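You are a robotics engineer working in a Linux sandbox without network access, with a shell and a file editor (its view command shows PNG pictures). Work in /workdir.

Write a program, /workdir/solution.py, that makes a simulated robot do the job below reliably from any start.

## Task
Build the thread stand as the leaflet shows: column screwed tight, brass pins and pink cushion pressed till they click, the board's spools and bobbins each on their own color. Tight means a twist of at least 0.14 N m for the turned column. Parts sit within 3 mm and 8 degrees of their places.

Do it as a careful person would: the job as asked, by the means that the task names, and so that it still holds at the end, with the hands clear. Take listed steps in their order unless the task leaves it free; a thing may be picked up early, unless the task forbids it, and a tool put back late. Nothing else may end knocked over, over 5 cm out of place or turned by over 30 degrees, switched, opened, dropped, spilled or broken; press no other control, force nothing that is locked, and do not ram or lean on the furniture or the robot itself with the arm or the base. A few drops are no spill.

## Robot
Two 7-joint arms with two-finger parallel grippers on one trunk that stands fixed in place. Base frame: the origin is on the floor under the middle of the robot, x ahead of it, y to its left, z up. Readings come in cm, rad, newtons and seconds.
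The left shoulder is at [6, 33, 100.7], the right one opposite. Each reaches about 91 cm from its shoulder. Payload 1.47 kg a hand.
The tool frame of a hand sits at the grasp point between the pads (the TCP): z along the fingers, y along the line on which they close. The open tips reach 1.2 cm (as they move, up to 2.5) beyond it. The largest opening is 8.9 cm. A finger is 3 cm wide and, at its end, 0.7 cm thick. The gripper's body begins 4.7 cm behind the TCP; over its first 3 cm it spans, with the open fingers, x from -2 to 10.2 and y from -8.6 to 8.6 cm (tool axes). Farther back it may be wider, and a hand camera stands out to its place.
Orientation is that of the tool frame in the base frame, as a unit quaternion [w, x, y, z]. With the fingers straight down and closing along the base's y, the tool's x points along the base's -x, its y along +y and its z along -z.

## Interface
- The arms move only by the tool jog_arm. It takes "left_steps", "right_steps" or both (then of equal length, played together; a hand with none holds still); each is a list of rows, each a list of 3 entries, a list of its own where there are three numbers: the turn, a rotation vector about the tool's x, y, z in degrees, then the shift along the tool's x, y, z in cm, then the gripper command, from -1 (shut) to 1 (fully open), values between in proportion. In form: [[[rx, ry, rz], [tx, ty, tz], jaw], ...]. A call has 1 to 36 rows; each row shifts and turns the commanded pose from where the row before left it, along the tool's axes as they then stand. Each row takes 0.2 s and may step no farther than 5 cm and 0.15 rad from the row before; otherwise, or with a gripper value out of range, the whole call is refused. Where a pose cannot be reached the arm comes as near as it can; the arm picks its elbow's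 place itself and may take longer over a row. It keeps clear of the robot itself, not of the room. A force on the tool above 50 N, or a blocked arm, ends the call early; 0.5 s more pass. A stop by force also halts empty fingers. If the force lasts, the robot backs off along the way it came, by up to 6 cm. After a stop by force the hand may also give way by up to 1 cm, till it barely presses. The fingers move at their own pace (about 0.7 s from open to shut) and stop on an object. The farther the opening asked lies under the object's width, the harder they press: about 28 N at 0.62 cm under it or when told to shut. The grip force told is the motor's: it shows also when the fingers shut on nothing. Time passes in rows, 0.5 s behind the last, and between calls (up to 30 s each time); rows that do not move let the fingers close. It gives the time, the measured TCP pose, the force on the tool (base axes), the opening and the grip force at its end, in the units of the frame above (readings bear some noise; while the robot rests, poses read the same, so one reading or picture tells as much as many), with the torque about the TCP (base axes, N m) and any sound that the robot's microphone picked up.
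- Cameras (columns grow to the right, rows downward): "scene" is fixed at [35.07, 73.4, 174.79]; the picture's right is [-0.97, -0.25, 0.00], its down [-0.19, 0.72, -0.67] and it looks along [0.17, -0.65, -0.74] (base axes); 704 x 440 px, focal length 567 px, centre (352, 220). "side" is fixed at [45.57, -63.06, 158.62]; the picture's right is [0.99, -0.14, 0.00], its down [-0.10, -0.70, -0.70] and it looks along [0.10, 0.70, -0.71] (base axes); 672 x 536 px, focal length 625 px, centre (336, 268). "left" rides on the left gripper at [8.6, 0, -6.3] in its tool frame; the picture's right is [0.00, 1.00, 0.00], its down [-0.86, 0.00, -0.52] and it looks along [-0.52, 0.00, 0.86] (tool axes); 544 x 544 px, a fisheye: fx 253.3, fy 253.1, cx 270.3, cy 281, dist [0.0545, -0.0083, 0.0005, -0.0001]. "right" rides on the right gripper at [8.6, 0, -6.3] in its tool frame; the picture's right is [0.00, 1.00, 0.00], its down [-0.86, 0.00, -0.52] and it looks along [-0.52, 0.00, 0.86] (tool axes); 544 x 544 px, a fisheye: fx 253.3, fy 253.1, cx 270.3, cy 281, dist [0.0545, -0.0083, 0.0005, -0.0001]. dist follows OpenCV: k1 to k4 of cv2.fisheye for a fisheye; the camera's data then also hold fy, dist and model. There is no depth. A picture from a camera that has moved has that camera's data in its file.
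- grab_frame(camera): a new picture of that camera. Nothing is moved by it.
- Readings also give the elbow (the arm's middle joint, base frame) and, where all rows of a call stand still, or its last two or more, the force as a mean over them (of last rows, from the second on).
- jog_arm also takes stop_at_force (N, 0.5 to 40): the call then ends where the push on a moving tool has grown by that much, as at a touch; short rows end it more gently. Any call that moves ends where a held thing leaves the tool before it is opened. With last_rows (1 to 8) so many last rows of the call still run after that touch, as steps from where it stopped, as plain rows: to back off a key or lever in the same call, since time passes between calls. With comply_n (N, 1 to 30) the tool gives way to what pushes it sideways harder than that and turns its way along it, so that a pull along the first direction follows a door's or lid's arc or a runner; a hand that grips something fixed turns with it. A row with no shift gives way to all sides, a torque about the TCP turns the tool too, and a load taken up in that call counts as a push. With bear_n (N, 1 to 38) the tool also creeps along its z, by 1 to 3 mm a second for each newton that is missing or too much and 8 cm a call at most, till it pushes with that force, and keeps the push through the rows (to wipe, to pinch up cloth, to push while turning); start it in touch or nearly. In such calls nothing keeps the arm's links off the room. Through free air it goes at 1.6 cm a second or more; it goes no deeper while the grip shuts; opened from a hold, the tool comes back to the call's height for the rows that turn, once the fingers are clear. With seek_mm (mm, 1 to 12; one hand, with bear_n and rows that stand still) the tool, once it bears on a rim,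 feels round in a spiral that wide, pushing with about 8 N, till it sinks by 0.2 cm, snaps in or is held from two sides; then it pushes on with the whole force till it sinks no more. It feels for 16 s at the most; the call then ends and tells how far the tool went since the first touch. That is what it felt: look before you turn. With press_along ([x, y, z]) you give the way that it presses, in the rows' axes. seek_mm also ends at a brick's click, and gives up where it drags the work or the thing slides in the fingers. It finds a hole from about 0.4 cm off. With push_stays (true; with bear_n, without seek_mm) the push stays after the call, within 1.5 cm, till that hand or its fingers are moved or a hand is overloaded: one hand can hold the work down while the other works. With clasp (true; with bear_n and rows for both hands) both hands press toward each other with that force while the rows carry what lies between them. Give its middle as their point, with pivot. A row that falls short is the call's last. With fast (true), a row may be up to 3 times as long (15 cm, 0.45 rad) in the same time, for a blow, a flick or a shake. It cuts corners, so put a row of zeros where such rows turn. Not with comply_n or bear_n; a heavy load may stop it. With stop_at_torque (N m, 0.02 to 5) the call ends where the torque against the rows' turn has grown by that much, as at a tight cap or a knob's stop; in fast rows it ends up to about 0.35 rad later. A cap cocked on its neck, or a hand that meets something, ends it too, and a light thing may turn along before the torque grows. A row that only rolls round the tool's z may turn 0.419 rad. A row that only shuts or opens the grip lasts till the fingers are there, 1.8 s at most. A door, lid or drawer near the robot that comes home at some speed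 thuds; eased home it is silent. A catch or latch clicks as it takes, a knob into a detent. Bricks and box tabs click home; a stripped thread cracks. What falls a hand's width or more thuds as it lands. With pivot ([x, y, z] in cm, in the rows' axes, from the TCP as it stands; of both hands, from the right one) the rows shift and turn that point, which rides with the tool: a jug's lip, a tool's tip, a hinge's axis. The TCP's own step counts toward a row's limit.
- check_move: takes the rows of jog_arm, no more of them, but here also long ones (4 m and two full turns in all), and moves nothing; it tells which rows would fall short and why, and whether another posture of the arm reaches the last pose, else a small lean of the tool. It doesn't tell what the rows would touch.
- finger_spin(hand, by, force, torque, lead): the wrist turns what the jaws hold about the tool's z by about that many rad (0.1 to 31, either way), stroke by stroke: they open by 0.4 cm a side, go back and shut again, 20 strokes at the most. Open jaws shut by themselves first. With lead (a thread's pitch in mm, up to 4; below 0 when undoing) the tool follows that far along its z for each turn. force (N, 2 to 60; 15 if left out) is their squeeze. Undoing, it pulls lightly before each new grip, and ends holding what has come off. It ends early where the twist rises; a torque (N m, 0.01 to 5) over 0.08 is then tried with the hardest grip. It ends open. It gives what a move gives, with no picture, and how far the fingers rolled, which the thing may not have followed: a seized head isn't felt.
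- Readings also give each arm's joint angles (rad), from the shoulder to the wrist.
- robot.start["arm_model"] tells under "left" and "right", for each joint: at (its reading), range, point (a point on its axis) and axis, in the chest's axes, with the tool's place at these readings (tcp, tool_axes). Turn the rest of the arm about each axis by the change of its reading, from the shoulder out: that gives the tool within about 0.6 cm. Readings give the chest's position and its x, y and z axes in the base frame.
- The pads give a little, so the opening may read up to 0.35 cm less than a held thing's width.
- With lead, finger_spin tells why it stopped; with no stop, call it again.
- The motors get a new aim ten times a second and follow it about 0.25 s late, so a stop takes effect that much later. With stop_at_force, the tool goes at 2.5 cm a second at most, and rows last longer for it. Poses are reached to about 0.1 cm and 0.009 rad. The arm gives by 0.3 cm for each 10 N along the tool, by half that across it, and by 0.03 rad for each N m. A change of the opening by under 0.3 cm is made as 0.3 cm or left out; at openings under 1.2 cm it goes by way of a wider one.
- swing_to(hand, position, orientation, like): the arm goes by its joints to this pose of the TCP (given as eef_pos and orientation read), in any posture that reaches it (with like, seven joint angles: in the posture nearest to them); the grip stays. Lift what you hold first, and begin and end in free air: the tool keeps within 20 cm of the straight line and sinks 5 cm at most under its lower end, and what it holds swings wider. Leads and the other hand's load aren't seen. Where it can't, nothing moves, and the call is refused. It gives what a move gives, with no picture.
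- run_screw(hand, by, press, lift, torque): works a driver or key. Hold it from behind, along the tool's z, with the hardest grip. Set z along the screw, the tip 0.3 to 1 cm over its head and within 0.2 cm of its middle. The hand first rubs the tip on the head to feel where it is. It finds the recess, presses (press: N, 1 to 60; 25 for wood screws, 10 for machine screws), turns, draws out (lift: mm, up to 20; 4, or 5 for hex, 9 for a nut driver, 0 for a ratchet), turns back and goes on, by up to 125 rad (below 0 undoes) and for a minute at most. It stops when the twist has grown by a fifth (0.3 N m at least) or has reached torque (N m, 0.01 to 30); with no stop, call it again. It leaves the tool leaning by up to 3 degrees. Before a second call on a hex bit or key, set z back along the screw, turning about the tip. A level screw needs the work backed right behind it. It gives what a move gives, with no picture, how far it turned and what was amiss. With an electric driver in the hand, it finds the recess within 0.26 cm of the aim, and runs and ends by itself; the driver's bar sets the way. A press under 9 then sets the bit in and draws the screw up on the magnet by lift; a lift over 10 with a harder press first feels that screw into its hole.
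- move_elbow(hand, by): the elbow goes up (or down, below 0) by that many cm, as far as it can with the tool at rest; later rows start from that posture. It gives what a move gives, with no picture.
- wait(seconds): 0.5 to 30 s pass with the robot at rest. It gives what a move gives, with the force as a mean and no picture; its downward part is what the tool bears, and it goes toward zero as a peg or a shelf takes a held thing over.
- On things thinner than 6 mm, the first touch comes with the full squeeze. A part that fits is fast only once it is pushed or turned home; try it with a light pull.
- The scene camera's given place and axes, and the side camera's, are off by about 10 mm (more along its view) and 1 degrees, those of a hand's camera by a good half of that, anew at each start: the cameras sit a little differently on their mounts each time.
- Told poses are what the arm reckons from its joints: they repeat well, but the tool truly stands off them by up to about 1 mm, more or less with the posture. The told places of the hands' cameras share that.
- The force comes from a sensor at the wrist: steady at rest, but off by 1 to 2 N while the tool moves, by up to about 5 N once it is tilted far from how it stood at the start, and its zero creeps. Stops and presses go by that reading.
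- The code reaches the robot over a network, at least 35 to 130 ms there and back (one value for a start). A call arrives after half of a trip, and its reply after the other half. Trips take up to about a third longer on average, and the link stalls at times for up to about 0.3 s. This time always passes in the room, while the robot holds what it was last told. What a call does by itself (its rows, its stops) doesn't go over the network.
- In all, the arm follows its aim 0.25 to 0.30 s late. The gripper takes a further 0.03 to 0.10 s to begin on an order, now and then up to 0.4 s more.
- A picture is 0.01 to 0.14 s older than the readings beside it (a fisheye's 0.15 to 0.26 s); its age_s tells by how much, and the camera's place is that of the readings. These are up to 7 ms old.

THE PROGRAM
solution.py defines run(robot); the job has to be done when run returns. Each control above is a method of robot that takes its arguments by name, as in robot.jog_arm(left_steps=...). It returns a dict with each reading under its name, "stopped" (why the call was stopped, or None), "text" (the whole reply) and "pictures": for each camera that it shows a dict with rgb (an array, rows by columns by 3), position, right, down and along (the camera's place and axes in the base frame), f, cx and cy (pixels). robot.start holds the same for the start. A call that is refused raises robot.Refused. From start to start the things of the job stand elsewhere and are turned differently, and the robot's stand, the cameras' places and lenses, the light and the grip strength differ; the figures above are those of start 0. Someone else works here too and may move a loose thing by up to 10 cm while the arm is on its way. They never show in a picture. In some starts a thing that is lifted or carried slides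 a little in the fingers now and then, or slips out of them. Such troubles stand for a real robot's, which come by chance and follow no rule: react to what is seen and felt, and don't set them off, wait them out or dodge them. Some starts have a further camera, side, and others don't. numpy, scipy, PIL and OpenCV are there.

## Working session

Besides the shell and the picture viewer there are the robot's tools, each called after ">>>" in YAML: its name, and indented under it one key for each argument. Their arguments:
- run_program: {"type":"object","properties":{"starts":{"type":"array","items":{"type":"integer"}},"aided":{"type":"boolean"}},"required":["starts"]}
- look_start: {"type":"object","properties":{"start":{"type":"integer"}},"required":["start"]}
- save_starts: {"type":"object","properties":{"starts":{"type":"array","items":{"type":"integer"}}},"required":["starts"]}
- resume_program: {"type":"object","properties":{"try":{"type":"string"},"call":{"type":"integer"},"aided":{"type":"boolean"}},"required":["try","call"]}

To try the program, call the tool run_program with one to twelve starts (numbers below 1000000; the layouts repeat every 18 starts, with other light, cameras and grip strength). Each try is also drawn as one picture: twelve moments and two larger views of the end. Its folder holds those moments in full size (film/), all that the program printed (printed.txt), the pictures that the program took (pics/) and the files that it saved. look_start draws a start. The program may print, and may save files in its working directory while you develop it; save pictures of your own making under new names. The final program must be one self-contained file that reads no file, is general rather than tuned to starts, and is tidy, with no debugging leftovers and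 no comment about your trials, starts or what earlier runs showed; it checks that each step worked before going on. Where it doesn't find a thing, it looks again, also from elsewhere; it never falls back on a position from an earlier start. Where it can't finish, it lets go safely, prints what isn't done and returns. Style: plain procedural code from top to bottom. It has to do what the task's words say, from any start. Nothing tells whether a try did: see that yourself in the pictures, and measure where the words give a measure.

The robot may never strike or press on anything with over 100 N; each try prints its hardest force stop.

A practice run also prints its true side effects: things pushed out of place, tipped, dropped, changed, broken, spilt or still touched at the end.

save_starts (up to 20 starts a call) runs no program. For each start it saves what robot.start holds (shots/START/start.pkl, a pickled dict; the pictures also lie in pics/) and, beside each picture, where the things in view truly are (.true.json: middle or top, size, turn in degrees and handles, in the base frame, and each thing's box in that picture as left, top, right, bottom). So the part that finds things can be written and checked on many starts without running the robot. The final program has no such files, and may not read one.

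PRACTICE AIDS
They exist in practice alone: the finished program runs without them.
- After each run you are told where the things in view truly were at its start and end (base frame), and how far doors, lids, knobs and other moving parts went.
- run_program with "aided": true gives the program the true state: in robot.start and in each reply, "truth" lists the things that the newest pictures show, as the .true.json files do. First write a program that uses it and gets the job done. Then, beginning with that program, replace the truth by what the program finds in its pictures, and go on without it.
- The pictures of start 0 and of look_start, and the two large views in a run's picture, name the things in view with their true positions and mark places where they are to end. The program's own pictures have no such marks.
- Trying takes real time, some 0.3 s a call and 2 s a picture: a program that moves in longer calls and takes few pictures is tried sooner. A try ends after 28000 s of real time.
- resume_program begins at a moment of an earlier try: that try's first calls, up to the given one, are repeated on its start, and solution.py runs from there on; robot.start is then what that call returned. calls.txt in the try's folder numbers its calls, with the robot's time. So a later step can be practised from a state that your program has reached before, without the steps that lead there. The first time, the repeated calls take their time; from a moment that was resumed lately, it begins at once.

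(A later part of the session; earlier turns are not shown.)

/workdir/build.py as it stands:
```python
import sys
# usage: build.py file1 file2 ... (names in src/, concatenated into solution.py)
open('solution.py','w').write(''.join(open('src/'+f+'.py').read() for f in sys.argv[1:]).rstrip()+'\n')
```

```bash
cd /workdir && cat src/f_steps.py src/x_debug.py src/x_truth.py
```

```text
# ---------------------------------------------------------------- taking and leaving

def held_part(job, hand):
    """The hand's load, placed in the room."""
    position, frame = pose_of(job, hand)
    load = job["load"][hand]
    return placed(load, position + frame @ load["foot"], frame @ load["axis"])


def take_as_load(job, hand, part, width):
    """Notes where a part sits in the hand; the pads have centred it between them."""
    position, frame = pose_of(job, hand)
    flat = np.array([1.0, 0.0, 1.0])
    job["load"][hand] = dict(placed(part, (part["foot"] - position) @ frame * flat, part["axis"] @ frame * flat), width=width)


def reach_around(job, hand, part, position, frame, opening):
    """Brings the open fingers round a part, looking at it on the way; returns the part as seen, or None."""
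    start = way_out(job, hand, position, frame, opening)
    if start is None or not give_way_to(job, hand) or not travel(job, hand, start, frame, opening):
        return None
    view = look(job, hand)
    seen = seen_again(job, [view], part)
    if seen is None:
        forget(job, part)
    if seen is None or forget_moved(job, [view], part):
        return None
    error = middle_of(seen) - middle_of(part)
    if np.linalg.norm(error) > 0.1:
        move_straight(job, hand, start + error, frame)
    if settle_at(job, hand, position + error, frame, step=0.4, stop_at_force=5):
        if np.linalg.norm(pose_of(job, hand)[0] - position - error) > 0.3:
            move_straight(job, hand, start + error, frame, step=0.8)
            forget(job, part)
            return None
        shift(job, hand, 0.12 * UP)
    if part["kind"] == "pin" and lies_flat(part):
        shift(job, hand, -0.4 * UP, step=0.08, stop_at_force=2.5)
    return seen


def pick(job, plan):
    """Takes a part as planned and lifts it clear."""
    hand, width = plan["hand"], plan["width"]
    seen = reach_around(job, hand, plan["part"], plan["position"], plan["frame"], plan["opening"])
    if seen is None:
        return False
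    set_opening(job, hand, 0)
    if abs(width_of(job, hand) - width) < 0.33:
        take_as_load(job, hand, seen, width)
        forget(job, seen)
    else:
        set_opening(job, hand, plan["opening"])
    withdraw(job, hand)
    forget(job, seen)
    return job["load"][hand] is not None


def let_go(job, hand):
    """Opens the fingers where they are and takes them away."""
    part = held_part(job, hand)
    job["load"][hand] = None
    set_opening(job, hand, width_of(job, hand) + RELEASE_PLAY + 0.1)
    remember(job, part)
    withdraw(job, hand)
    return part


def has_slid(job, hand):
    """Looks at how the load sits in the fingers, and notes it if that has changed."""
    views, part, frame = [look(job, hand)], held_part(job, hand), pose_of(job, hand)[1]
    evidence = [evidence_for(job, views[0], part)]
    kept = rated(job, views, fit_to_edges(job, views, part, (2, 1.5), ((0.08, 0.03, 0.08), 0.015), frame), evidence)
    tilts = (0, -0.25, 0.25) if part["kind"] == "column" else (0,)
    grip, best = pose_of(job, hand)[0] + frame[:, 2], kept
    for x, z, tilt in itertools.product((-1.4, -0.7, 0, 0.7, 1.4), (0, 0.7, 1.4), tilts):
        spin = turn(tilt * frame[:, 1])
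        guess = placed(part, grip + spin @ (part["foot"] - grip) + frame @ (x, 0, z), spin @ part["axis"])
        fit = fit_to_edges(job, views, guess, (5, 4, 3, 2, 1.5), ((0.4, 0.03, 0.4), (0.15, 0.01, 0.15)), frame)
        best = max(best, rated(job, views, fit, evidence), key=lambda pose: pose["quality"])
    if best["quality"] < kept["quality"] + 0.35 or np.linalg.norm(best["foot"] - part["foot"]) < 0.25:
        return False
    take_as_load(job, hand, best, job["load"][hand]["width"])
    return True


def hover(job, hand, goal, heights):
    """Carries the load to one of these heights over its goal; returns the tool pose that has it at the goal, or None."""
    for height in heights:
        for position, frame in leaving_poses(job, hand, goal, height)[:4]:
            arrived = travel(job, hand, position + height * UP, frame)
            if job["load"][hand] is None:
                return None
            if arrived:
                return position, frame
    return None


def set_down(job, hand, goals):
    """Puts the load on the board at the first of these poses that can be reached."""
    for goal in goals:
        pose = job["load"][hand] and hover(job, hand, goal, (1.5 + SAG, 2.0))
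        if pose is not None:
            shift(job, hand, (pose[0][2] - pose_of(job, hand)[0][2] - 0.7) * UP, step=0.2, stop_at_force=2.5)
        if job["load"][hand] is None:
            return
        if pose is not None:
            part = placed(let_go(job, hand), goal["foot"], goal["axis"])
            seen = seen_again(job, [look(job, hand)], part, (0.4, 0.4, 0.04))
            forget(job, part) if seen is None else remember(job, seen)
            return


def put_aside(job, hand):
    """Frees the hand of its load, on a free spot of the board if it can, else right under it."""
    if job["load"][hand] is not None:
        part = held_part(job, hand)
        withdraw(job, hand)
        steady, leaning = resting_axes(part["kind"]), [unit((-0.8, 0, 0.6)), UP]
        set_down(job, hand, resting_places(job, part, steady) + resting_places(job, part, leaning))
    if job["load"][hand] is not None:
        shift(job, hand, -20 * UP, step=0.3, stop_at_force=2.5)
    if job["load"][hand] is not None:
        forget(job, let_go(job, hand))


# ---------------------------------------------------------------- fitting

def ease(job, hand, unloaded):
    """Gives way to what pushes the tool sideways; returns the step taken."""
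    push = (steady_force(job, hand) - unloaded) * (1, 1, 0)
    step = unit(push) * min(0.014 * np.linalg.norm(push), 0.2) * (np.linalg.norm(push) > 2.5)
    if step.any():
        shift(job, hand, step)
    return step


def tap(job, hand, start, frame, lowest):
    """Lowers the load from a point till it touches, at most to the lowest height; returns where the tool ends."""
    position = pose_of(job, hand)[0]
    points = np.array([np.r_[position[:2], max(position[2], start[2])], start, start])
    if not jog(job, hand, rows_through(job, hand, points, [frame] * 3)):
        shift(job, hand, (lowest - start[2]) * UP, step=0.15, stop_at_force=2.5)
    return pose_of(job, hand)[0]


def feel_length(job, hand, home, frame, seat):
    """Touches the base with a pin, beside its hole, to learn how far it stands out of the fingers.

    Returns the corrected tool position for the pin on its seat, or None.
    """
    level = home[2] + seat["entry"]
    start = np.r_[home[:2] + (0.9, 0), pose_of(job, hand)[0][2]]
    longer = tap(job, hand, start, frame, level - 1.8)[2] - level
    load = job["load"][hand]
    if load is None or longer < -1.6:
        return None
    load["foot"] = load["foot"] - longer * load["axis"]
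    return home + longer * UP


def feel_in(job, hand, home, frame, seat):
    """Taps round the seat, each time where the hole most likely is, till the load sinks in.

    home is where the tool should be with the load on its seat. The load's place is less sure along
    the pads than across them.
    """
    steps = np.arange(-1, 1.01, 0.025)
    grid = np.stack(np.meshgrid(steps, steps, indexing="ij"), axis=-1)
    across, along = grid @ frame[:2, 1], grid @ np.cross(frame[:, 1], UP)[:2]
    belief = sum(share / (a * b) * np.exp(-0.5 * ((along / a) ** 2 + (across / b) ** 2))
                 for share, a, b in ((0.65, 0.1, 0.1), (0.27, 0.35, 0.12), (0.08, 0.3, 0.25)))
    touches, start = [seat["entry"]], max(pose_of(job, hand)[0][2] - home[2], seat["entry"] + 0.3)
    for _ in range(60):
        level = sorted(touches)[(len(touches) - 1) // 2]
        chance = ndimage.gaussian_filter(belief, 0.7 * seat["play"] / 0.025)
        aim = grid[np.unravel_index(chance.argmax(), chance.shape)]
        end = tap(job, hand, home + (*aim, start), frame, home[2] + level - seat["sink"] - 0.25) - home
        if job["load"][hand] is None or end[2] < level - seat["sink"]:
            return job["load"][hand] is not None
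        touches.append(end[2])
        start = max(level, end[2]) + 0.3
        for spot, share in ((end[:2], 0.9), (aim, 0.3)):
            belief *= 1 - share / (1 + np.exp((np.linalg.norm(grid - spot, axis=-1) - seat["play"]) / 0.02))
    return False


def slide_down(job, hand, height, unloaded):
    """Lowers a load that is on its peg till the tool is at this height or the load rests; returns what is left."""
    for _ in range(3):
        ease(job, hand, unloaded)
        before = pose_of(job, hand)[0][2]
        if before - height < 0.1 or job["load"][hand] is None:
            break
        if not shift(job, hand, (height - before) * UP, step=0.25, stop_at_force=4):
            break
        if pose_of(job, hand)[0][2] - height < 0.45:
            break
    return pose_of(job, hand)[0][2] - height


def press(job, hand, force, way, unloaded):
    """Presses straight down, harder step by step, till it clicks or this force or way is reached."""
    start = pose_of(job, hand)[0]
    for _ in range(16):
        push, gone = force_on(job, hand) - unloaded, start - pose_of(job, hand)[0]
        if "snap" in job["heard"] or push[2] > force or gone[2] > way:
            break
        aside = (0.02 * push + 0.5 * gone) * (1, 1, 0)
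        if shift(job, hand, aside - np.clip(0.05 * (force - push[2]), 0.12, 0.35) * UP, step=0.15, rest=3):
            break
    for _ in range(8):
        push = force_on(job, hand) - unloaded
        if push[2] < 3:
            break
        shift(job, hand, push * (0.014, 0.014, 0.035), rest=3)


def line_up(job, hand, seat):
    """Carries the load over its seat; returns the tool pose that has it on the seat and the gap to leave, or None.

    A pin mirrors its surroundings, so its hold is not judged by eye.
    """
    for looks_left in (2, 1, 0):
        for gap in seat["gaps"]:
            goal = placed(job["load"][hand], seat["foot"] + gap * UP, UP)
            pose = hover(job, hand, goal, seat["entry"] - gap + np.array([1.2 + SAG, 0.9]))
            if pose is not None or job["load"][hand] is None:
                break
        if pose is None:
            return None
        if goal["kind"] == "pin" or not looks_left or not has_slid(job, hand):
            return None if job["load"][hand] is None else (pose[0] - gap * UP, pose[1], gap)


def seat_part(job, hand, seat):
    """Brings the load onto its seat, lets it go there and looks whether it stays."""
    for other in job["parts"]:
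        if not other["seated"]:
            other.pop("seat", None)
    part = job["parts"][job["load"][hand]["id"]]
    part["seat"] = seat
    lined_up = line_up(job, hand, seat)
    if lined_up is None:
        return
    home, frame, gap = lined_up
    unloaded, job["heard"] = force_on(job, hand), ""
    if part["kind"] == "pin":
        home = feel_length(job, hand, home, frame, seat)
    if home is None or not feel_in(job, hand, home, frame, seat):
        return
    if part["kind"] in PUSH_FITS:
        ease(job, hand, unloaded)
        press(job, hand, 15 if part["kind"] == "pin" else 22, pose_of(job, hand)[0][2] - home[2] + 0.6, unloaded)
    else:
        slide_down(job, hand, home[2] + (gap if gap > seat["proud"] else gap - 0.3), unloaded)
    ease(job, hand, unloaded)
    if job["load"][hand] is None:
        return
    part["clicked"] = part["kind"] in PUSH_FITS and "snap" in job["heard"]
    let_go(job, hand)
    if part["clicked"]:
        note_seated(job, part)
    elif not found_on_seat(job, [look(job, hand)], part):
        views = views_from(job, hand, base_poses(job, hand)[:3])
        if not (views and found_on_seat(job, views, part)):
            forget(job, part)


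def stroke_plans(job, column):
    """Ways to turn the standing column stroke by stroke: hand, first tool pose and the stroke's angle."""
    band = KINDS["column"]["bands"][0]
    feet, axes, firmness = holds_for("column", band)
    steep = axes[:, 2] < -0.95
    positions, frames = poses_around(column, feet[steep], axes[steep])
    scores = rate_poses(job, column, positions, frames, band[2], band[2] + 1.3, 4.5)
    scores = scores + (firmness[steep] - np.abs(feet[steep, 0] + 6 * axes[steep, 0]))[:, None]
    plans = []
    for count in (12, 8, 5, 3):
        worst = np.min([np.roll(scores, i, axis=2) for i in range(count + 1)], axis=0) + 0.15 * count
        for flat in np.argsort(-worst, axis=None)[:3]:
            side, hold, first = np.unravel_index(flat, worst.shape)
            if np.isfinite(worst[side, hold, first]):
                plans.append((worst[side, hold, first], HANDS[side], positions[hold, first], frames[hold, first], count * np.pi / 12))
    return [plan[1:] for plan in sorted(plans, key=lambda plan: -plan[0])]


def turn_about(job, hand, centre, pose, start, end, step, **options):
    """Turns the tool clockwise round an upright axis, from one angle past a pose to another."""
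    angles = np.linspace(start, end, 1 + int(np.ceil(abs(end - start) / step)))[1:]
    spins = turn(-angles[:, None] * UP)
    positions = centre + spins @ (pose[0] - centre) - 0.1 * angles[:, None] / (2 * np.pi) * UP
    return jog(job, hand, rows_through(job, hand, positions, spins @ pose[1]), **options)


def twist_on(job, hand, centre):
    """The torque on the tool round an upright axis, in N m."""
    arm = (pose_of(job, hand)[0] - centre) / 100
    return job["reading"][hand + "_wrist_torque"][2] + np.cross(arm, job["reading"][hand + "_force"])[2]


def twist_home(job, hand, centre, idle):
    """Turns on by small steps till the twist, read at rest, is high enough; returns that twist."""
    for _ in range(10):
        turn_about(job, hand, centre, pose_of(job, hand), 0, 0.03, 0.015)
        jog(job, hand, still_rows(job, hand, 2))
        twist = twist_on(job, hand, centre) - idle
        if twist >= TIGHT:
            break
    return twist


def screw_tight(job, column):
    """Turns the column down its thread till it is tight."""
    width = KINDS["column"]["bands"][0][2]
    for hand, position, frame, stroke in stroke_plans(job, column)[:4]:
        seen = reach_around(job, hand, column, position, frame, width + 1.3)
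        if seen is not None or not column["seated"]:
            break
    else:
        return False
    if seen is None:
        return False
    centre, pose = middle_of(seen), pose_of(job, hand)
    unloaded, idle = steady_force(job, hand), twist_on(job, hand, centre)
    turned, twist, stopped = 0, 0, None
    while turned < 10 * np.pi and twist < TIGHT:
        set_opening(job, hand, 0 if stopped else width - 0.3)
        if abs(width_of(job, hand) - width) > 0.33:
            break
        step = ease(job, hand, unloaded)
        centre, pose = centre + step, (pose[0] + step, pose[1])
        if stopped:
            twist, stopped = twist_home(job, hand, centre, idle), None
        else:
            stopped = turn_about(job, hand, centre, pose, 0, stroke, 0.12, stop_at_torque=0.15)
        angle = stroke / 2 - Rotation.from_matrix(pose_of(job, hand)[1] @ pose[1].T @ turn(stroke / 2 * UP)).as_rotvec()[2]
        turned += max(angle, 0.5)
        set_opening(job, hand, width + 1.3)
        turn_about(job, hand, centre, pose, angle, 0, 0.14)
    set_opening(job, hand, width + 1.3)
    withdraw(job, hand)
    refit_base(job, hand)
    print(f"The column is screwed in with {twist:.2f} N m.")
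    return twist >= TIGHT


def click_home(job, part):
    """Presses on a seated push fit with the finger tips till it clicks, or is felt to be all the way down."""
    top = part["seat"]["foot"] + length_of(part["kind"]) * UP
    hands = sorted(HANDS, key=lambda hand: np.linalg.norm(pose_of(job, hand)[0] - top))
    job["heard"] = ""
    touching = touch(job, hands, top + 2 * part["seat"]["proud"] * UP, 1.5)
    if touching is None:
        return False
    hand, unloaded = touching
    press(job, hand, 37, 2.5, unloaded)
    down = tip_height(job, hand) < top[2] + 0.25
    shift(job, hand, 2.5 * UP)
    return "snap" in job["heard"] or down


# ---------------------------------------------------------------- the steps

def seat_of(job, part):
    """Where a part is to end; the pins fill the holes from the back."""
    colour = part.get("colour")
    if part["kind"] == "pin":
        colour = COLOURS[::-1][sum(p["kind"] == "pin" and p["done"] for p in job["parts"])]
    seat = SEATS[part["kind"]]
    place = (*HOLES.get(colour, (0, 0)), seat["height"])
    return dict(seat, place=place, foot=on_base(job, place))


def next_plan(job, kind):
    """The plan for the part of this kind that should go next: of those that can go straight, the hardest."""
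    loose = [part for part in other_parts(job) if part["kind"] == kind and not part["seated"]]
    plans = list(filter(None, (best_of(plans_for(job, part, seat_of(job, part))) for part in loose)))
    straight = [plan for plan in plans if plan["seat"] and plan["score"] > GOOD_PLAN and kind != "pin"]
    return min(straight, key=lambda plan: plan["score"], default=best_of(plans))


def move_next(job, kind):
    """Takes a part of this kind to its seat, or to a place that allows a better grip."""
    unknown = len(missing(job))
    for _ in range(6):
        plan = next_plan(job, kind)
        if plan is None:
            break
        hand, part = plan["hand"], job["parts"][plan["part"]["id"]]
        if pick(job, plan):
            part.update(searches=0, failed=())
            seat_part(job, hand, plan["seat"]) if plan["seat"] else set_down(job, hand, [plan["goal"]])
            put_aside(job, hand)
            return
        part["failed"] += (plan["frame"],)
        if len(missing(job)) > unknown:
            return
    for part in other_parts(job):
        if part["kind"] == kind and not part["seated"]:
            forget(job, part)


def finish_part(job, part):
    """Screws or presses home a seated part, if it needs that."""
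    if part["kind"] == "column":
        part["done"] = screw_tight(job, part)
    else:
        part["done"] = part["kind"] not in PUSH_FITS or part.get("clicked") or click_home(job, part)
    if part["done"]:
        part["foot"] = on_base(job, part["seat"]["place"])
    else:
        forget(job, part)


def do_step(job, kind):
    """Fits all parts of a kind; tells whether that worked."""
    parts = [part for part in job["parts"] if part["kind"] == kind]
    for count in range(1, len(parts) + 1):
        for _ in range(9):
            at_hand = sum("foot" in part for part in parts) >= count
            if not at_hand or any(part["searches"] < 2 for part in missing(job)):
                search(job)
            if sum(part["seated"] for part in parts) < count:
                move_next(job, kind)
            for part in parts:
                if part["seated"] and not part["done"]:
                    finish_part(job, part)
            if sum(part["done"] for part in parts) >= count:
                break
            if any(part["searches"] > 5 for part in parts):
                return False
        else:
            return False
    return True


def new_job(robot):
    start = robot.start
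    kinds = [("cushion", ()), ("spool", COLOURS), ("bobbin", COLOURS), ("column", ()), ("collar", ())] + 4 * [("pin", ())]
    parts = [dict(kind=kind, seated=False, done=False, searches=0, failed=(), **extra) for kind, colours in kinds
             for extra in [dict(colour=colour) for colour in colours] or [{}]]
    return dict(robot=robot, reading=start, heard="", parts=[dict(part, id=i) for i, part in enumerate(parts)],
                shoulder={hand: np.add(start["arm_model"][hand]["point"][0], start["chest position"]) for hand in HANDS},
                jaw=dict.fromkeys(HANDS, 1.0), load=dict.fromkeys(HANDS),
                mount={hand: np.zeros(6) for hand in HANDS}, offset={hand: np.zeros(3) for hand in HANDS})


def build(job):
    views = []
    for hand in HANDS:
        near = get_bearings(job, hand) or get_bearings(job, hand)
        if near is None:
            return
        views += near + views_from(job, hand, board_poses(job, hand))
    find_missing(job, views)
    for kind in SEATS:
        if not do_step(job, kind):
            return


def run(robot):
    job = new_job(robot)
    try:
        build(job)
    except robot.Refused as refusal:
        print("The robot refused a move:", refusal)
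    for hand in HANDS:
        put_aside(job, hand)
        park(job, hand)
    left = [name_of(part) for part in job["parts"] if not part["done"]]
    print("Not done: " + ", ".join(left) + "." if left else "The thread stand is built.")


# ======================================================== DEV ONLY
import time as _time, pickle as _pickle, traceback as _tb
np.set_printoptions(precision=2, suppress=True, linewidth=200)
_LOG=open('log.txt','w'); _D=[0]; _J={}; _N=[0]; _SHOTS=[]; _T0=_time.time()
def log(*a):
    j=_J.get('job'); print('%4d %6.1f'%(_N[0],j['reading']['time'] if j else 0),' '*_D[0],*a,file=_LOG,flush=True)
def _short(v):
    j=_J.get('job')
    if isinstance(v,dict) and 'robot' in v: return ''
    if isinstance(v,dict) and 'score' in v: return 'plan(%s %s %.1f w%.2f+%.1f slant %d lean %d roll %d %s)'%(v['hand'],name_of(v['part']),v['score'],v['width'],v['opening']-v['width'],np.degrees(np.arctan2(v['part']['axis']@v['frame'][:,0],-v['part']['axis']@v['frame'][:,2])),angle_between(v['frame'][:,2],-UP),np.degrees(coordinates(j,v['hand'],v['position'],v['frame'])[5]),'final' if v['seat'] else 'RELAY')
    if isinstance(v,dict) and 'kind' in v: return name_of(v)+(' %s %s'%(in_stand(j,middle_of(v)),v['axis']) if 'foot' in v else '')+(' m%.2f c%.2f'%(v['match'],v.get('cover',9)) if 'match' in v else '')
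    if isinstance(v,dict): return '{}'
    if isinstance(v,(list,tuple)): return '[%d]'%len(v)+(_short(v[0]) if len(v) and isinstance(v[0],dict) and 'score' in v[0] else '')
    if isinstance(v,np.ndarray): return str(v) if v.size<7 else ''
    if isinstance(v,float): return '%.2f'%v
    return str(v)
def _trace(name,enter=True,only_fail=False):
    f=globals()[name]
    def g(*a,**k):
        if enter: log('>',name,*[_short(x) for x in a])
        _D[0]+=1; _J.setdefault('stack',[]).append(name)
        try: r=f(*a,**k)
        finally: _D[0]-=1; _J['stack'].pop()
        if not only_fail or r is None or r is False: log('<',name,*([] if enter else [_short(x) for x in a]),'=',_short(r))
        return r
    globals()[name]=g
class _Robot:
    def __init__(s,r): s.r=r; s.start=r.start; s.Refused=r.Refused
    def __getattr__(s,n):
        def f(**k):
            _N[0]+=1; r=getattr(s.r,n)(**k)
            if n=='grab_frame':
                j=_J['job']; h=k['camera']; _J['truth']=r.get('truth')
                p=dict(r['pictures'][h]); p['jpg']=cv2.imencode('.jpg',p.pop('rgb'),[cv2.IMWRITE_JPEG_QUALITY,97,cv2.IMWRITE_JPEG_SAMPLING_FACTOR,cv2.IMWRITE_JPEG_SAMPLING_FACTOR_444])[1]
                p.update(hand=h,n=_N[0],stack=list(_J['stack']),tool=pose_of(j,h),width=width_of(j,h),truth=r.get('truth'),job=_pickle.dumps({a:b for a,b in j.items() if a not in('robot','reading')})); _SHOTS.append(p)
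            elif n!='check_move':
                h=k.get('hand') or ('left' if 'left_steps' in k else 'right'); st=_J['stack'][-1] if _J['stack'] else ''
                if r.get('heard') or (r['stopped'] and st not in('tap',)) or st in('press','slide_down','twist_home','touch'):
                    log('  .',st,np.array(r[h+'_eef_pos']),'F',np.array(r[h+'_force']),'T',np.array(r[h+'_wrist_torque']),'w',r[h+'_width'],r[h+'_gripper_force'],r.get('heard',''),(r['stopped'] or '').split(': ')[-1][:60])
                if 'short' in r['text']: log('  SHORT',[l for l in r['text'].split('\n') if 'short' in l])
            return r
        return f
def _true_error(part):
    ts=[t for t in truth_parts(_J.get('truth') or []) if name_of(t)==name_of(part)]
    if not ts: return ''
    t=min(ts,key=lambda t:np.linalg.norm(middle_of(t)-middle_of(part)))
    return 'true-est %s tilt %.0f'%(middle_of(t)-middle_of(part),angle_between(t['axis'],UP))
_new_job=new_job
def new_job(robot):
    _J['stack']=[]; _J['job']=_new_job(_Robot(robot)); return _J['job']
_tap=tap
def tap(job,hand,start,frame,depth):
    _J['stack'].append('tap'); r=_tap(job,hand,start,frame,depth); _J['stack'].pop()
    log('tap aim',start-_J['home'],'end',r-_J['home'],'F',np.array(job['reading'][hand+'_force'])-_J['f0'],'' if job['reading']['stopped'] else 'free'); return r
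_feel=feel_in
def feel_in(job,hand,home,frame,seat):
    _J['home']=home; _J['f0']=force_on(job,hand); log('lean %d'%angle_between(frame[:,2],-UP),'x',frame[:,0]); return _feel(job,hand,home,frame,seat)
_fl=feel_length
def feel_length(job,hand,home,frame,seat):
    _J['home']=home; _J['f0']=force_on(job,hand); r=_fl(job,hand,home,frame,seat); log('longer',None if r is None else (r-home)[2]); return r
_check=has_slid
def has_slid(job,hand):
    a=held_part(job,hand); r=_check(job,hand)
    b=held_part(job,hand); log('hold',job['load'][hand]['foot'],job['load'][hand]['axis'],'SLID %s %.1f'%(middle_of(b)-middle_of(a),angle_between(a['axis'],b['axis'])) if r else '',_true_error(b)); return r
_fos=found_on_seat
def found_on_seat(job,views,part):
    r=_fos(job,views,part); log('on seat',name_of(part),len(views),r,_true_error(placed(part,part['seat']['foot'],UP))); return r
_gb=get_bearings
def get_bearings(job,hand):
    r=_gb(job,hand); log('bearings',hand,job.get('base'),job['mount'][hand],job['offset'][hand]); return r
for _n in 'search look_closer pick seat_part set_down screw_tight press feel_in slide_down touch click_home twist_home has_slid let_go'.split(): _trace(_n)
for _n in 'locate next_plan refit_base do_step'.split(): _trace(_n,False)
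for _n in 'travel way_out hover reach_around'.split(): _trace(_n,False,True)
_sa=seen_again
def seen_again(job,views,part,*a,**k):
    r=_sa(job,views,part,*a,**k)
    if r is None or _J['stack'][-1]!='forget_moved': log('seen_again',_short(part),'->',None if r is None else '%s m%.2f c%.2f %s'%(middle_of(r)-middle_of(part),r['match'],r['cover'],_true_error(r)))
    return r
_fm=forget_moved
def forget_moved(*a):
    _J['stack'].append('forget_moved'); r=_fm(*a); _J['stack'].pop(); return r
_run=run
def run(robot):
    try: _run(robot)
    except Exception: log(_tb.format_exc()); print('CRASH',_tb.format_exc()[-400:])
    log('end; real %.0f s'%(_time.time()-_T0)); _pickle.dump(_SHOTS,open('shots.pkl','wb'))

def truth_parts(things):
    parts=[]
    for t in things:
        n=t['name']; kind=[k for k in ('collar','column','cushion','pin','spool','bobbin') if k in n]
        if not kind or 'base' in n: continue
        kind=kind[0]; a=np.radians(t['yaw']-90); b=np.radians(t['tilt'])
        axis=np.array([np.sin(b)*np.cos(a),np.sin(b)*np.sin(a),np.cos(b)])
        p=dict(kind=kind,axis=axis,foot=np.array(t['centre'])-axis*t['size'][2]/2,id=len(parts))
        if kind in('spool','bobbin'): p['colour']=n.split()[0]
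        parts.append(p)
    return parts
def truth_job(robot,start,things):
    parts=truth_parts(things)
    pins=[p for p in parts if p['kind']=='pin']
    top=max(pins,key=lambda p:p['foot'][1])['foot']
    job=dict(robot=robot,reading=start,jaw={h:1 for h in HANDS},load={h:None for h in HANDS},parts=parts)
    job['shoulder']={h:np.array(start['arm_model'][h]['point'][0])+start['chest position'] for h in HANDS}
    job['stand']=dict(origin=np.array([top[0]+5.8,top[1]+12.5,88.9]),axes=np.eye(3))
    return job
```

```bash
cd /workdir && cat lg.py dev.sh ed.py shotlib.py; ls runs | tail -20; ls runs/020_start0; python lg.py 020_start0 0 2000 | cut -c1-170 | grep -v "tap aim" | head -150
```

```text
# compact log view: lg.py RUN [from] [to]   (call numbers)
import sys,glob,re
run=sys.argv[1]; a=int(sys.argv[2]) if len(sys.argv)>2 else 0; b=int(sys.argv[3]) if len(sys.argv)>3 else 99999
taps=[]; hov=0; last=''
for l in open(glob.glob('/workdir/runs/%s/log.txt'%run)[0]):
    m=re.match(r'\s*(\d+)\s+([\d.]+)\s+(.*)',l)
    if not m: print(l.rstrip()[:150]); continue
    n,t,s=int(m[1]),m[2],re.sub(r'\s+',' ',m[3]).replace('[ ','[')
    if not a<=n<=b: continue
    if s.startswith('tap aim'): taps.append(re.search(r'end (\[.*?\])',s)[1]); continue
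    if s.startswith('< feel_in'): print(n,'taps',len(taps),taps[-1:] and taps[-1],s[9:]); taps=[]; continue
    if s.startswith('< hover'): hov+=1; continue
    if hov: print('  hover None x',hov); hov=0
    if re.match(r'> (has_slid|feel_in|slide_down|let_go|seat_part|press|twist_home|touch)|< (has_slid|let_go|press|pick = True|seat_part = True|refit|do_step|next_plan.*plan\()|lean |\. (twist_home|slide_down|touch)',s) and 'left the' not in s: continue
    if s.startswith('. press') and 'snap' not in s and 'left the' not in s: continue
    if s.startswith('< locate') and n<90 and 'None' not in s: continue
    print(n,s[:150])
python build.py a_head b_hand c_look c_parts d_plan e_survey f_steps x_truth x_debug "$@" && python undefined.py
import re
def sub(f,a,b,n=1):
    p='/workdir/src/%s.py'%f; s=open(p).read(); assert s.count(a)==n,(f,a,s.count(a)); open(p,'w').write(s.replace(a,b))
def func(f,name,new):
    p='/workdir/src/%s.py'%f; s=open(p).read()
    m=re.search(r'^def %s\(.*?(?=^\n\n(?:def |@|# ---)|\Z)'%name,s,re.S|re.M); assert m,name
    open(p,'w').write(s[:m.start()]+new.strip('\n')+'\n'+s[m.end():])
import pickle,sys,glob,os,time
import numpy as np, cv2
np.set_printoptions(precision=2,suppress=True,linewidth=200)
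for f in 'a_head b_hand c_look c_parts d_plan e_survey f_steps x_truth'.split(): exec(open('/workdir/src/%s.py'%f).read())
def shots(run):
    return pickle.load(open(glob.glob('/workdir/runs/%s*/shots.pkl'%run)[0],'rb'))
def restore(s):
    job=pickle.loads(s['job']); h=s['hand']; [(p.setdefault('searches',0),p.setdefault('failed',())) for p in job['parts']]
    q=Rotation.from_matrix(s['tool'][1]).as_quat()
    job['reading']={h+'_orientation':[q[3],*q[:3]],h+'_eef_pos':s['tool'][0]+job['offset'][h],h+'_width':s['width']}
    p=dict(s); p['rgb']=cv2.imdecode(s['jpg'],1)
    v=make_view(job,h,p,s['tool'],s['width']); v['rgb']=p['rgb']
    return job,v
def true_of(s,part):
    ts=[t for t in truth_parts(s.get('truth') or []) if name_of(t)==name_of(part)]
    return min(ts,key=lambda t:np.linalg.norm(middle_of(t)-middle_of(part))) if ts else None
def outline(job,v,im,part,col=(0,255,0),k=1,o=(0,0)):
    cam=camera_of(job,v); fr=frame_along(part['axis'])
    pts,_=outline_of(part['kind'],(cam[0]-part['foot'])@fr)
    for x,y in project(v,cam,part['foot']+pts@fr.T): cv2.circle(im,(int((x+.5-o[0])*k),int((y+.5-o[1])*k)),1,col,-1)
def crop(job,v,parts,half=90,k=1.6,centre=None):
    c=project(v,camera_of(job,v),middle_of(parts[0]) if centre is None else centre); o=np.clip(c-half,0,544-2*half).astype(int)
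    im=cv2.resize(v['rgb'][o[1]:o[1]+2*half,o[0]:o[0]+2*half,::-1],None,fx=k,fy=k,interpolation=cv2.INTER_CUBIC)
    for p,col in zip(parts,[(0,255,0),(255,0,255),(0,255,255)]): outline(job,v,im,p,col,k,o)
    return im
def sheet(ims,name,cols=5):
    ims=ims+[0*ims[0]]*(-len(ims)%cols)
    cv2.imwrite('/workdir/v/'+name,np.vstack([np.hstack(ims[i:i+cols]) for i in range(0,len(ims),cols)]))
def views_in(S,a,b):
    """views of the shots with call numbers a..b, made with the job of the last one"""
    L=[s for s in S if a<=s['n']<=b]; job,_=restore(L[-1]); V=[]; T=[]
    for s in L:
        p=dict(s); p['rgb']=cv2.imdecode(s['jpg'],1); v=make_view(job,s['hand'],p,s['tool'],s['width']); v['rgb']=p['rgb']; V.append(v)
        for t in truth_parts(s.get('truth') or []):
            if not any(name_of(u)==name_of(t) and np.linalg.norm(middle_of(u)-middle_of(t))<.5 for u in T): T.append(t)
    return job,V,T
def paint_crop(job,v,centre,name,half,k):
    c=project(v,camera_of(job,v),centre); o=np.clip(c-half,0,544-2*half).astype(int)
    return cv2.cvtColor(cv2.resize(v['paint'][name][o[1]:o[1]+2*half,o[0]:o[0]+2*half],None,fx=k,fy=k),cv2.COLOR_GRAY2BGR)
016_start7
016_start8
017_start10
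017_start11
017_start12
017_start13
017_start14
017_start15
017_start16
017_start17
017_start9
018_start17
019_start0
019_start11
019_start14
019_start16
020_start0
020_start10
020_start11
020_start14
calls.txt
film
film.png
log.txt
pics
printed.txt
shots.pkl
solution.py
23 < touch = [2]
24 bearings left [59.04 -1.03 88.9 -0. ] [-0.33 0.08 -0.72 0. -0. 0. ] [0. 0. 0.]
56 bearings right [59.04 -1.03 88.9 -0. ] [0.03 0.4 -0.39 -0. -0.01 0. ] [-0.02 0.02 0. ]
71 > look_closer [18] red spool [-2.62 37. -1.3 ] [0.06 1. 0. ] m0.50 c0.75
82 < look_closer = None
82 > look_closer [21] yellow bobbin [13.84 23.2 -1.9 ] [1. -0.02 0. ] m0.49 c0.36
91 < locate [24] yellow bobbin [13.84 23.2 -1.9 ] [1. -0.02 0. ] m0.49 c0.36 = yellow bobbin [13.85 23.26 -1.9 ] [1. 0.01 0. ] m0.48 c0.59
91 < look_closer = None
91 > look_closer [24] pin [-5.77 -12.52 1.8 ] [0. -0. 1.] m0.45 c0.16
102 < locate [27] pin [-5.77 -12.52 1.8 ] [0. -0. 1.] m0.45 c0.16 = pin [-5.79 -12.52 1.8 ] [-0. -0. 1.] m0.45 c0.24
102 < look_closer = None
102 > look_closer [27] pin [-5.81 -17.31 1.8 ] [-0. -0. 1.] m0.43 c0.18
111 < locate [30] pin [-5.81 -17.31 1.8 ] [-0. -0. 1.] m0.43 c0.18 = pin [-5.69 -17.28 1.8 ] [0. 0. 1.] m0.44 c0.28
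111 < look_closer = None
111 > look_closer [30] pin [-5.78 -26.97 1.8 ] [-0. -0. 1.] m0.38 c0.27
117 < travel right [51.31 -32.24 98.39] 8.88 = False
123 < locate [32] pin [-5.78 -26.97 1.8 ] [-0. -0. 1.] m0.38 c0.27 = pin [-5.69 -26.87 1.8 ] [0. 0. 1.] m0.41 c0.32
123 < look_closer = None
123 > look_closer [32] pin [-5.81 -22.19 1.8 ] [-0. -0. 1.] m0.37 c0.14
129 < travel right [51.72 -27.63 98.39] 8.88 = False
135 < locate [34] pin [-5.81 -22.19 1.8 ] [-0. -0. 1.] m0.37 c0.14 = pin [-5.75 -22.13 1.8 ] [0. -0. 1.] m0.45 c0.27
135 < look_closer = None
135 > pick plan(left column 3.2 w2.55+1.3 slant 59 lean 41 roll -83 final)
141 seen_again column [-10.55 -10.12 -0.9 ] [-0.67 -0.72 -0.2 ] -> [-0.1 -0.03 0. ] m0.57 c0.47 true-est [0.13 0.06 -0. ] tilt 102
150 hold [-5.88 0. 5.46] [0.87 0. -0.49] true-est [-0.05 -0.08 -0.12] tilt 1
152 taps 1 [0.01 0.09 0.5 ]  = True
158 < slide_down = 0.45
162 on seat column 1 True true-est [-0.04 0.03 0.3 ] tilt 0
162 < seat_part = None
162 > screw_tight column [0. 0. 5.4] [0. 0. 1.]
171 < travel right [59.04 -1.03 101.41] 3.85 = False
171 < reach_around right column [0. 0. 5.4] [0. 0. 1.] [59.04 -1.03 96.91] 3.85 = None
174 seen_again column [0. 0. 5.4] [0. 0. 1.] -> [-0.02 0. 0. ] m0.70 c0.19 true-est [-0.01 0.03 -0. ] tilt 0
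205 . screw_tight [59.01 -1.04 96.82] F [-0.1 0.6 -0.3] T [0.01 -0.01 -0.18] w 2.52 18.0 the torque grew by the amount asked; the commanded pose is n
215 < twist_home = 0.20
228 < screw_tight = True
228 > pick plan(right pin 6.7 w0.50+1.3 slant 14 lean 14 roll -2 final)
233 seen_again pin [-5.69 -17.28 1.8 ] [0. 0. 1.] -> [0.07 -0.03 -0. ] m0.51 c0.23 true-est [-0.19 0.04 0. ] tilt 0
242 < travel right [63.09 2.89 98.42] = False
248 < travel right [63.1 2.87 98.42] = False
254 < travel right [63.12 2.86 98.42] = False
260 < travel right [63.13 2.84 98.42] = False
266 < travel right [63.09 2.89 96.82] = False
272 < travel right [63.1 2.87 96.82] = False
278 < travel right [63.12 2.86 96.82] = False
284 < travel right [63.13 2.84 96.82] = False
  hover None x 1
284 < seat_part = None
285 > set_down right [14]
  hover None x 10
288 . set_down [57.91 -18.9 91.2 ] F [0.2 0.2 0.5] T [-0.04 -0.03 -0.05] w 0.48 26.2 the force on the tool changed by as much as was asked; the c
291 seen_again pin [1.5 -18. 0.48] [-0.8 0. 0.6] m0.51 c0.23 -> None
291 < set_down = None
291 > search 
306 on seat pin 4 False true-est [-10.03 -16.47 -0.8 ] tilt 0
306 < locate [5] pin = pin [13.99 -10.48 -1.11] [-0.47 -0.7 0.54] m0.27 c0.35
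306 > look_closer [5] pin [13.99 -10.48 -1.11] [-0.47 -0.7 0.54] m0.27 c0.35
312 < travel right [69.32 -16.08 100.84] 8.88 = False
321 < travel right [68.21 -8.42 98.16] 8.88 = False
321 < locate [6] pin [13.99 -10.48 -1.11] [-0.47 -0.7 0.54] m0.27 c0.35 = None
321 < look_closer = None
327 < travel right [56.72 -5.56 100.97] 8.88 = False
329 SHORT ['right hand out of reach, approached as far as the arm can: row 7 (row 7: joint 5 at its end (1 is at the shoulder); short by 0.9 cm and 0.052 
365 on seat pin 4 False true-est [-10.03 -16.47 -0.8 ] tilt 0
365 < locate [18] pin = None
365 < search = None
365 > pick plan(right pin 6.7 w0.50+1.3 slant 14 lean 14 roll 3 final)
371 seen_again pin [-5.75 -22.13 1.8 ] [0. -0. 1.] -> [0.04 -0. -0. ] m0.45 c0.11 true-est [-0.09 0.05 0. ] tilt 0
380 < travel right [63.1 2.87 98.39] = False
386 < travel right [63.11 2.85 98.39] = False
392 < travel right [63.09 2.89 98.39] = False
398 < travel right [63.13 2.84 98.39] = False
404 < travel right [63.1 2.87 96.79] = False
410 < travel right [63.11 2.85 96.79] = False
416 < travel right [63.09 2.89 96.79] = False
422 < travel right [63.13 2.84 96.79] = False
  hover None x 1
422 < seat_part = None
423 > set_down right [14]
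  hover None x 10
429 < travel right [58.01 -20.68 94.16] = False
435 < travel right [58.02 -20.67 94.18] = False
441 < travel right [58.03 -20.65 94.19] = False
447 < travel right [58.04 -20.64 94.2 ] = False
453 < travel right [58.01 -20.68 93.36] = False
459 < travel right [58.02 -20.67 93.38] = False
465 < travel right [58.03 -20.65 93.39] = False
471 < travel right [58.04 -20.64 93.4 ] = False
  hover None x 1
474 . set_down [58.87 -22.06 93.89] F [-0.1 0.3 0.4] T [0. -0.04 -0.02] w 0.48 26.4 the force on the tool changed by as much as was asked; the c
477 seen_again pin [0. -21. 1.8] [0. 0. 1.] m0.45 c0.11 -> [-0.2 -0.09 0. ] m0.43 c0.01 true-est [0.19 0.12 -0. ] tilt 0
477 < set_down = None
477 > search 
516 < travel right [56.72 -5.56 100.97] 8.88 = False
572 < locate [29] pin = None
572 < search = None
572 > pick plan(right pin 6.7 w0.50+1.3 slant 14 lean 14 roll -6 final)
578 seen_again pin [-5.69 -26.87 1.8 ] [0. 0. 1.] -> [0.09 -0.02 -0. ] m0.48 c0.22 true-est [-0.19 0.01 0. ] tilt 0
588 < travel right [63.07 2.85 98.41] = False
594 < travel right [63.09 2.83 98.41] = False
600 < travel right [63.06 2.87 98.41] = False
606 < travel right [63.11 2.81 98.41] = False
612 < travel right [63.07 2.85 96.81] = False
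618 < travel right [63.09 2.83 96.81] = False
624 < travel right [63.06 2.87 96.81] = False
630 < travel right [63.11 2.81 96.81] = False
  hover None x 1
630 < seat_part = None
631 > set_down right [14]
  hover None x 10
635 . set_down [59.6 -17.63 91.31] F [0.1 0.3 0.4] T [-0.02 -0.05 -0.05] w 0.48 26.5 the force on the tool changed by as much as was asked; the c
638 seen_again pin [3. -16.5 0.48] [-0.8 0. 0.6] m0.48 c0.22 -> None
638 < set_down = None
638 > search 
730 < locate [30] pin = None
730 on seat pin 4 False true-est [-1.03 -17.57 -4.4 ] tilt 90
730 < locate [30] pin = None
730 < search = None
730 > pick plan(right pin 6.7 w0.50+1.3 slant 14 lean 15 roll -7 final)
736 seen_again pin [-5.79 -12.52 1.8 ] [-0. -0. 1.] -> [0.05 -0.02 -0. ] m0.49 c0.18 true-est [-0.08 0.06 0. ] tilt 0
744 longer -0.010426370520633554
746 taps 2 [-0.03 0.02 0.9 ]  = True
753 . press [63. 2.91 94.66] F [-1.6 -0.9 9.4] T [0.02 0.03 -0.02] w 0.48 26.2 snap 
759 < seat_part = None
759 > search 
851 < locate [30] pin = None
851 < locate [30] pin = None
851 < search = None
851 > pick plan(right pin 6.8 w0.50+1.3 slant 0 lean 0 roll 3 final)
857 seen_again pin [-0.2 -21.09 1.8 ] [-0. -0. 1.] -> [-0.02 -0.04 -0. ] m0.55 c0.36 true-est [0.21 0.17 -0. ] tilt 0
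864 longer 0.009889524050791465
884 taps 11 [-0.29 0.03 0.88]  = True
890 . press [62.76 -5.18 94.84] F [0. 0.5 7.9] T [0.07 -0.07 -0.03] w 0.48 26.5 snap 
896 < seat_part = None
896 > search 
988 < locate [30] pin = None
988 < locate [30] pin = None
988 < search = None
988 < next_plan pin = None
988 > search 
1082 < locate [30] pin = None
1082 < locate [30] pin = None
1082 < search = None
1082 < next_plan pin = None
1084 end; real 1496 s
```

```bash
cd /workdir && head -c 1500 runs/020_start0/calls.txt; echo; sed -n 225,245p runs/020_start0/calls.txt | cut -c1-200; grep -n SHORT runs/020_start*/log.txt | cut -c1-300; ls runs/020_start0/pics | head -5; cat runs/020_start0/pics/$(ls runs/020_start0/pics | grep json | sed -n 20p) | head -c 1500
```

```text
1 0.1 s check_move
2 6.7 s jog_arm
3 6.8 s check_move
4 13.4 s jog_arm
5 13.4 s grab_frame
6 13.6 s check_move
7 17.8 s jog_arm
8 17.9 s grab_frame
9 18.0 s check_move
10 22.9 s jog_arm
11 22.9 s grab_frame
12 23.1 s check_move
13 27.7 s jog_arm
14 27.7 s grab_frame
15 27.9 s check_move
16 31.2 s jog_arm
17 31.3 s grab_frame
18 32.9 s jog_arm
19 33.0 s check_move
20 36.2 s jog_arm
21 37.0 s jog_arm
22 38.2 s jog_arm
23 42.2 s jog_arm
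24 43.4 s jog_arm
25 43.6 s check_move
26 46.2 s jog_arm
27 46.2 s grab_frame
28 46.4 s check_move
29 48.1 s jog_arm
30 48.2 s grab_frame
31 48.3 s check_move
32 50.7 s jog_arm
33 50.8 s grab_frame
34 50.9 s check_move
35 53.5 s jog_arm
36 53.6 s grab_frame
37 53.7 s check_move
38 56.3 s jog_arm
39 56.4 s grab_frame
40 56.5 s check_move
41 60.7 s jog_arm
42 60.8 s check_move
43 65.0 s jog_arm
44 65.0 s grab_frame
45 65.2 s check_move
46 70.8 s jog_arm
47 70.8 s grab_frame
48 71.0 s check_move
49 75.8 s jog_arm
50 75.8 s grab_frame
51 76.0 s check_move
52 80.2 s jog_arm
53 80.2 s grab_frame
54 80.4 s check_move
55 83.8 s jog_arm
56 83.8 s grab_frame
57 84.1 s check_move
58 86.9 s jog_arm
59 87.0 s grab_frame
60 87.1 s check_move
61 89.5 s jog_arm
62 89.5 s grab_frame
63 89.7 s check_move
64 92.3 s jog_arm
65 92.3 s grab_frame
66 92.5 s check_move
67 94.8 s jog_arm
68 94.9 s grab_frame
69 95.0 s check_move
70 97.6 s jog_arm
71 97.7 s grab_frame
72 124.5 s check_move
73 128.7 s jog_arm
74 128.8 s check_move
75 133.8 s jog_arm
76 133.9 s grab_frame
7
225 415.2 s grab_frame
226 415.4 s check_move
227 420.0 s jog_arm
228 420.0 s grab_frame
229 422.8 s check_move
230 428.6 s jog_arm
231 428.7 s check_move
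232 432.5 s jog_arm
233 432.5 s grab_frame
234 435.5 s jog_arm
235 436.6 s jog_arm
236 438.9 s jog_arm
237 439.6 s check_move
238 439.7 s check_move
239 439.8 s check_move
240 439.8 s check_move
241 439.9 s check_move
242 440.0 s check_move
243 440.7 s check_move
244 440.8 s check_move
245 440.9 s check_move
runs/020_start0/log.txt:124: 329  483.6       SHORT ['right hand out of reach, approached as far as the arm can: row 7 (row 7: joint 5 at its end (1 is at the shoulder); short by 0.9 cm and 0.052 rad)']
000_left.json
000_left.png
000_right.json
000_right.png
000_scene.json
{"position": [60.85, -9.91, 108.96], "right": [-0.0017, -1.0, -0.0001], "down": [-0.9793, 0.0016, 0.2025], "along": [-0.2025, 0.0005, -0.9793], "f": 253.3, "cx": 270.3, "cy": 281.0, "fy": 253.1, "dist": [0.0545, -0.0083, 0.0005, -0.0001], "model": "fisheye", "age_s": 0.195}# NOTES (dev only)
```

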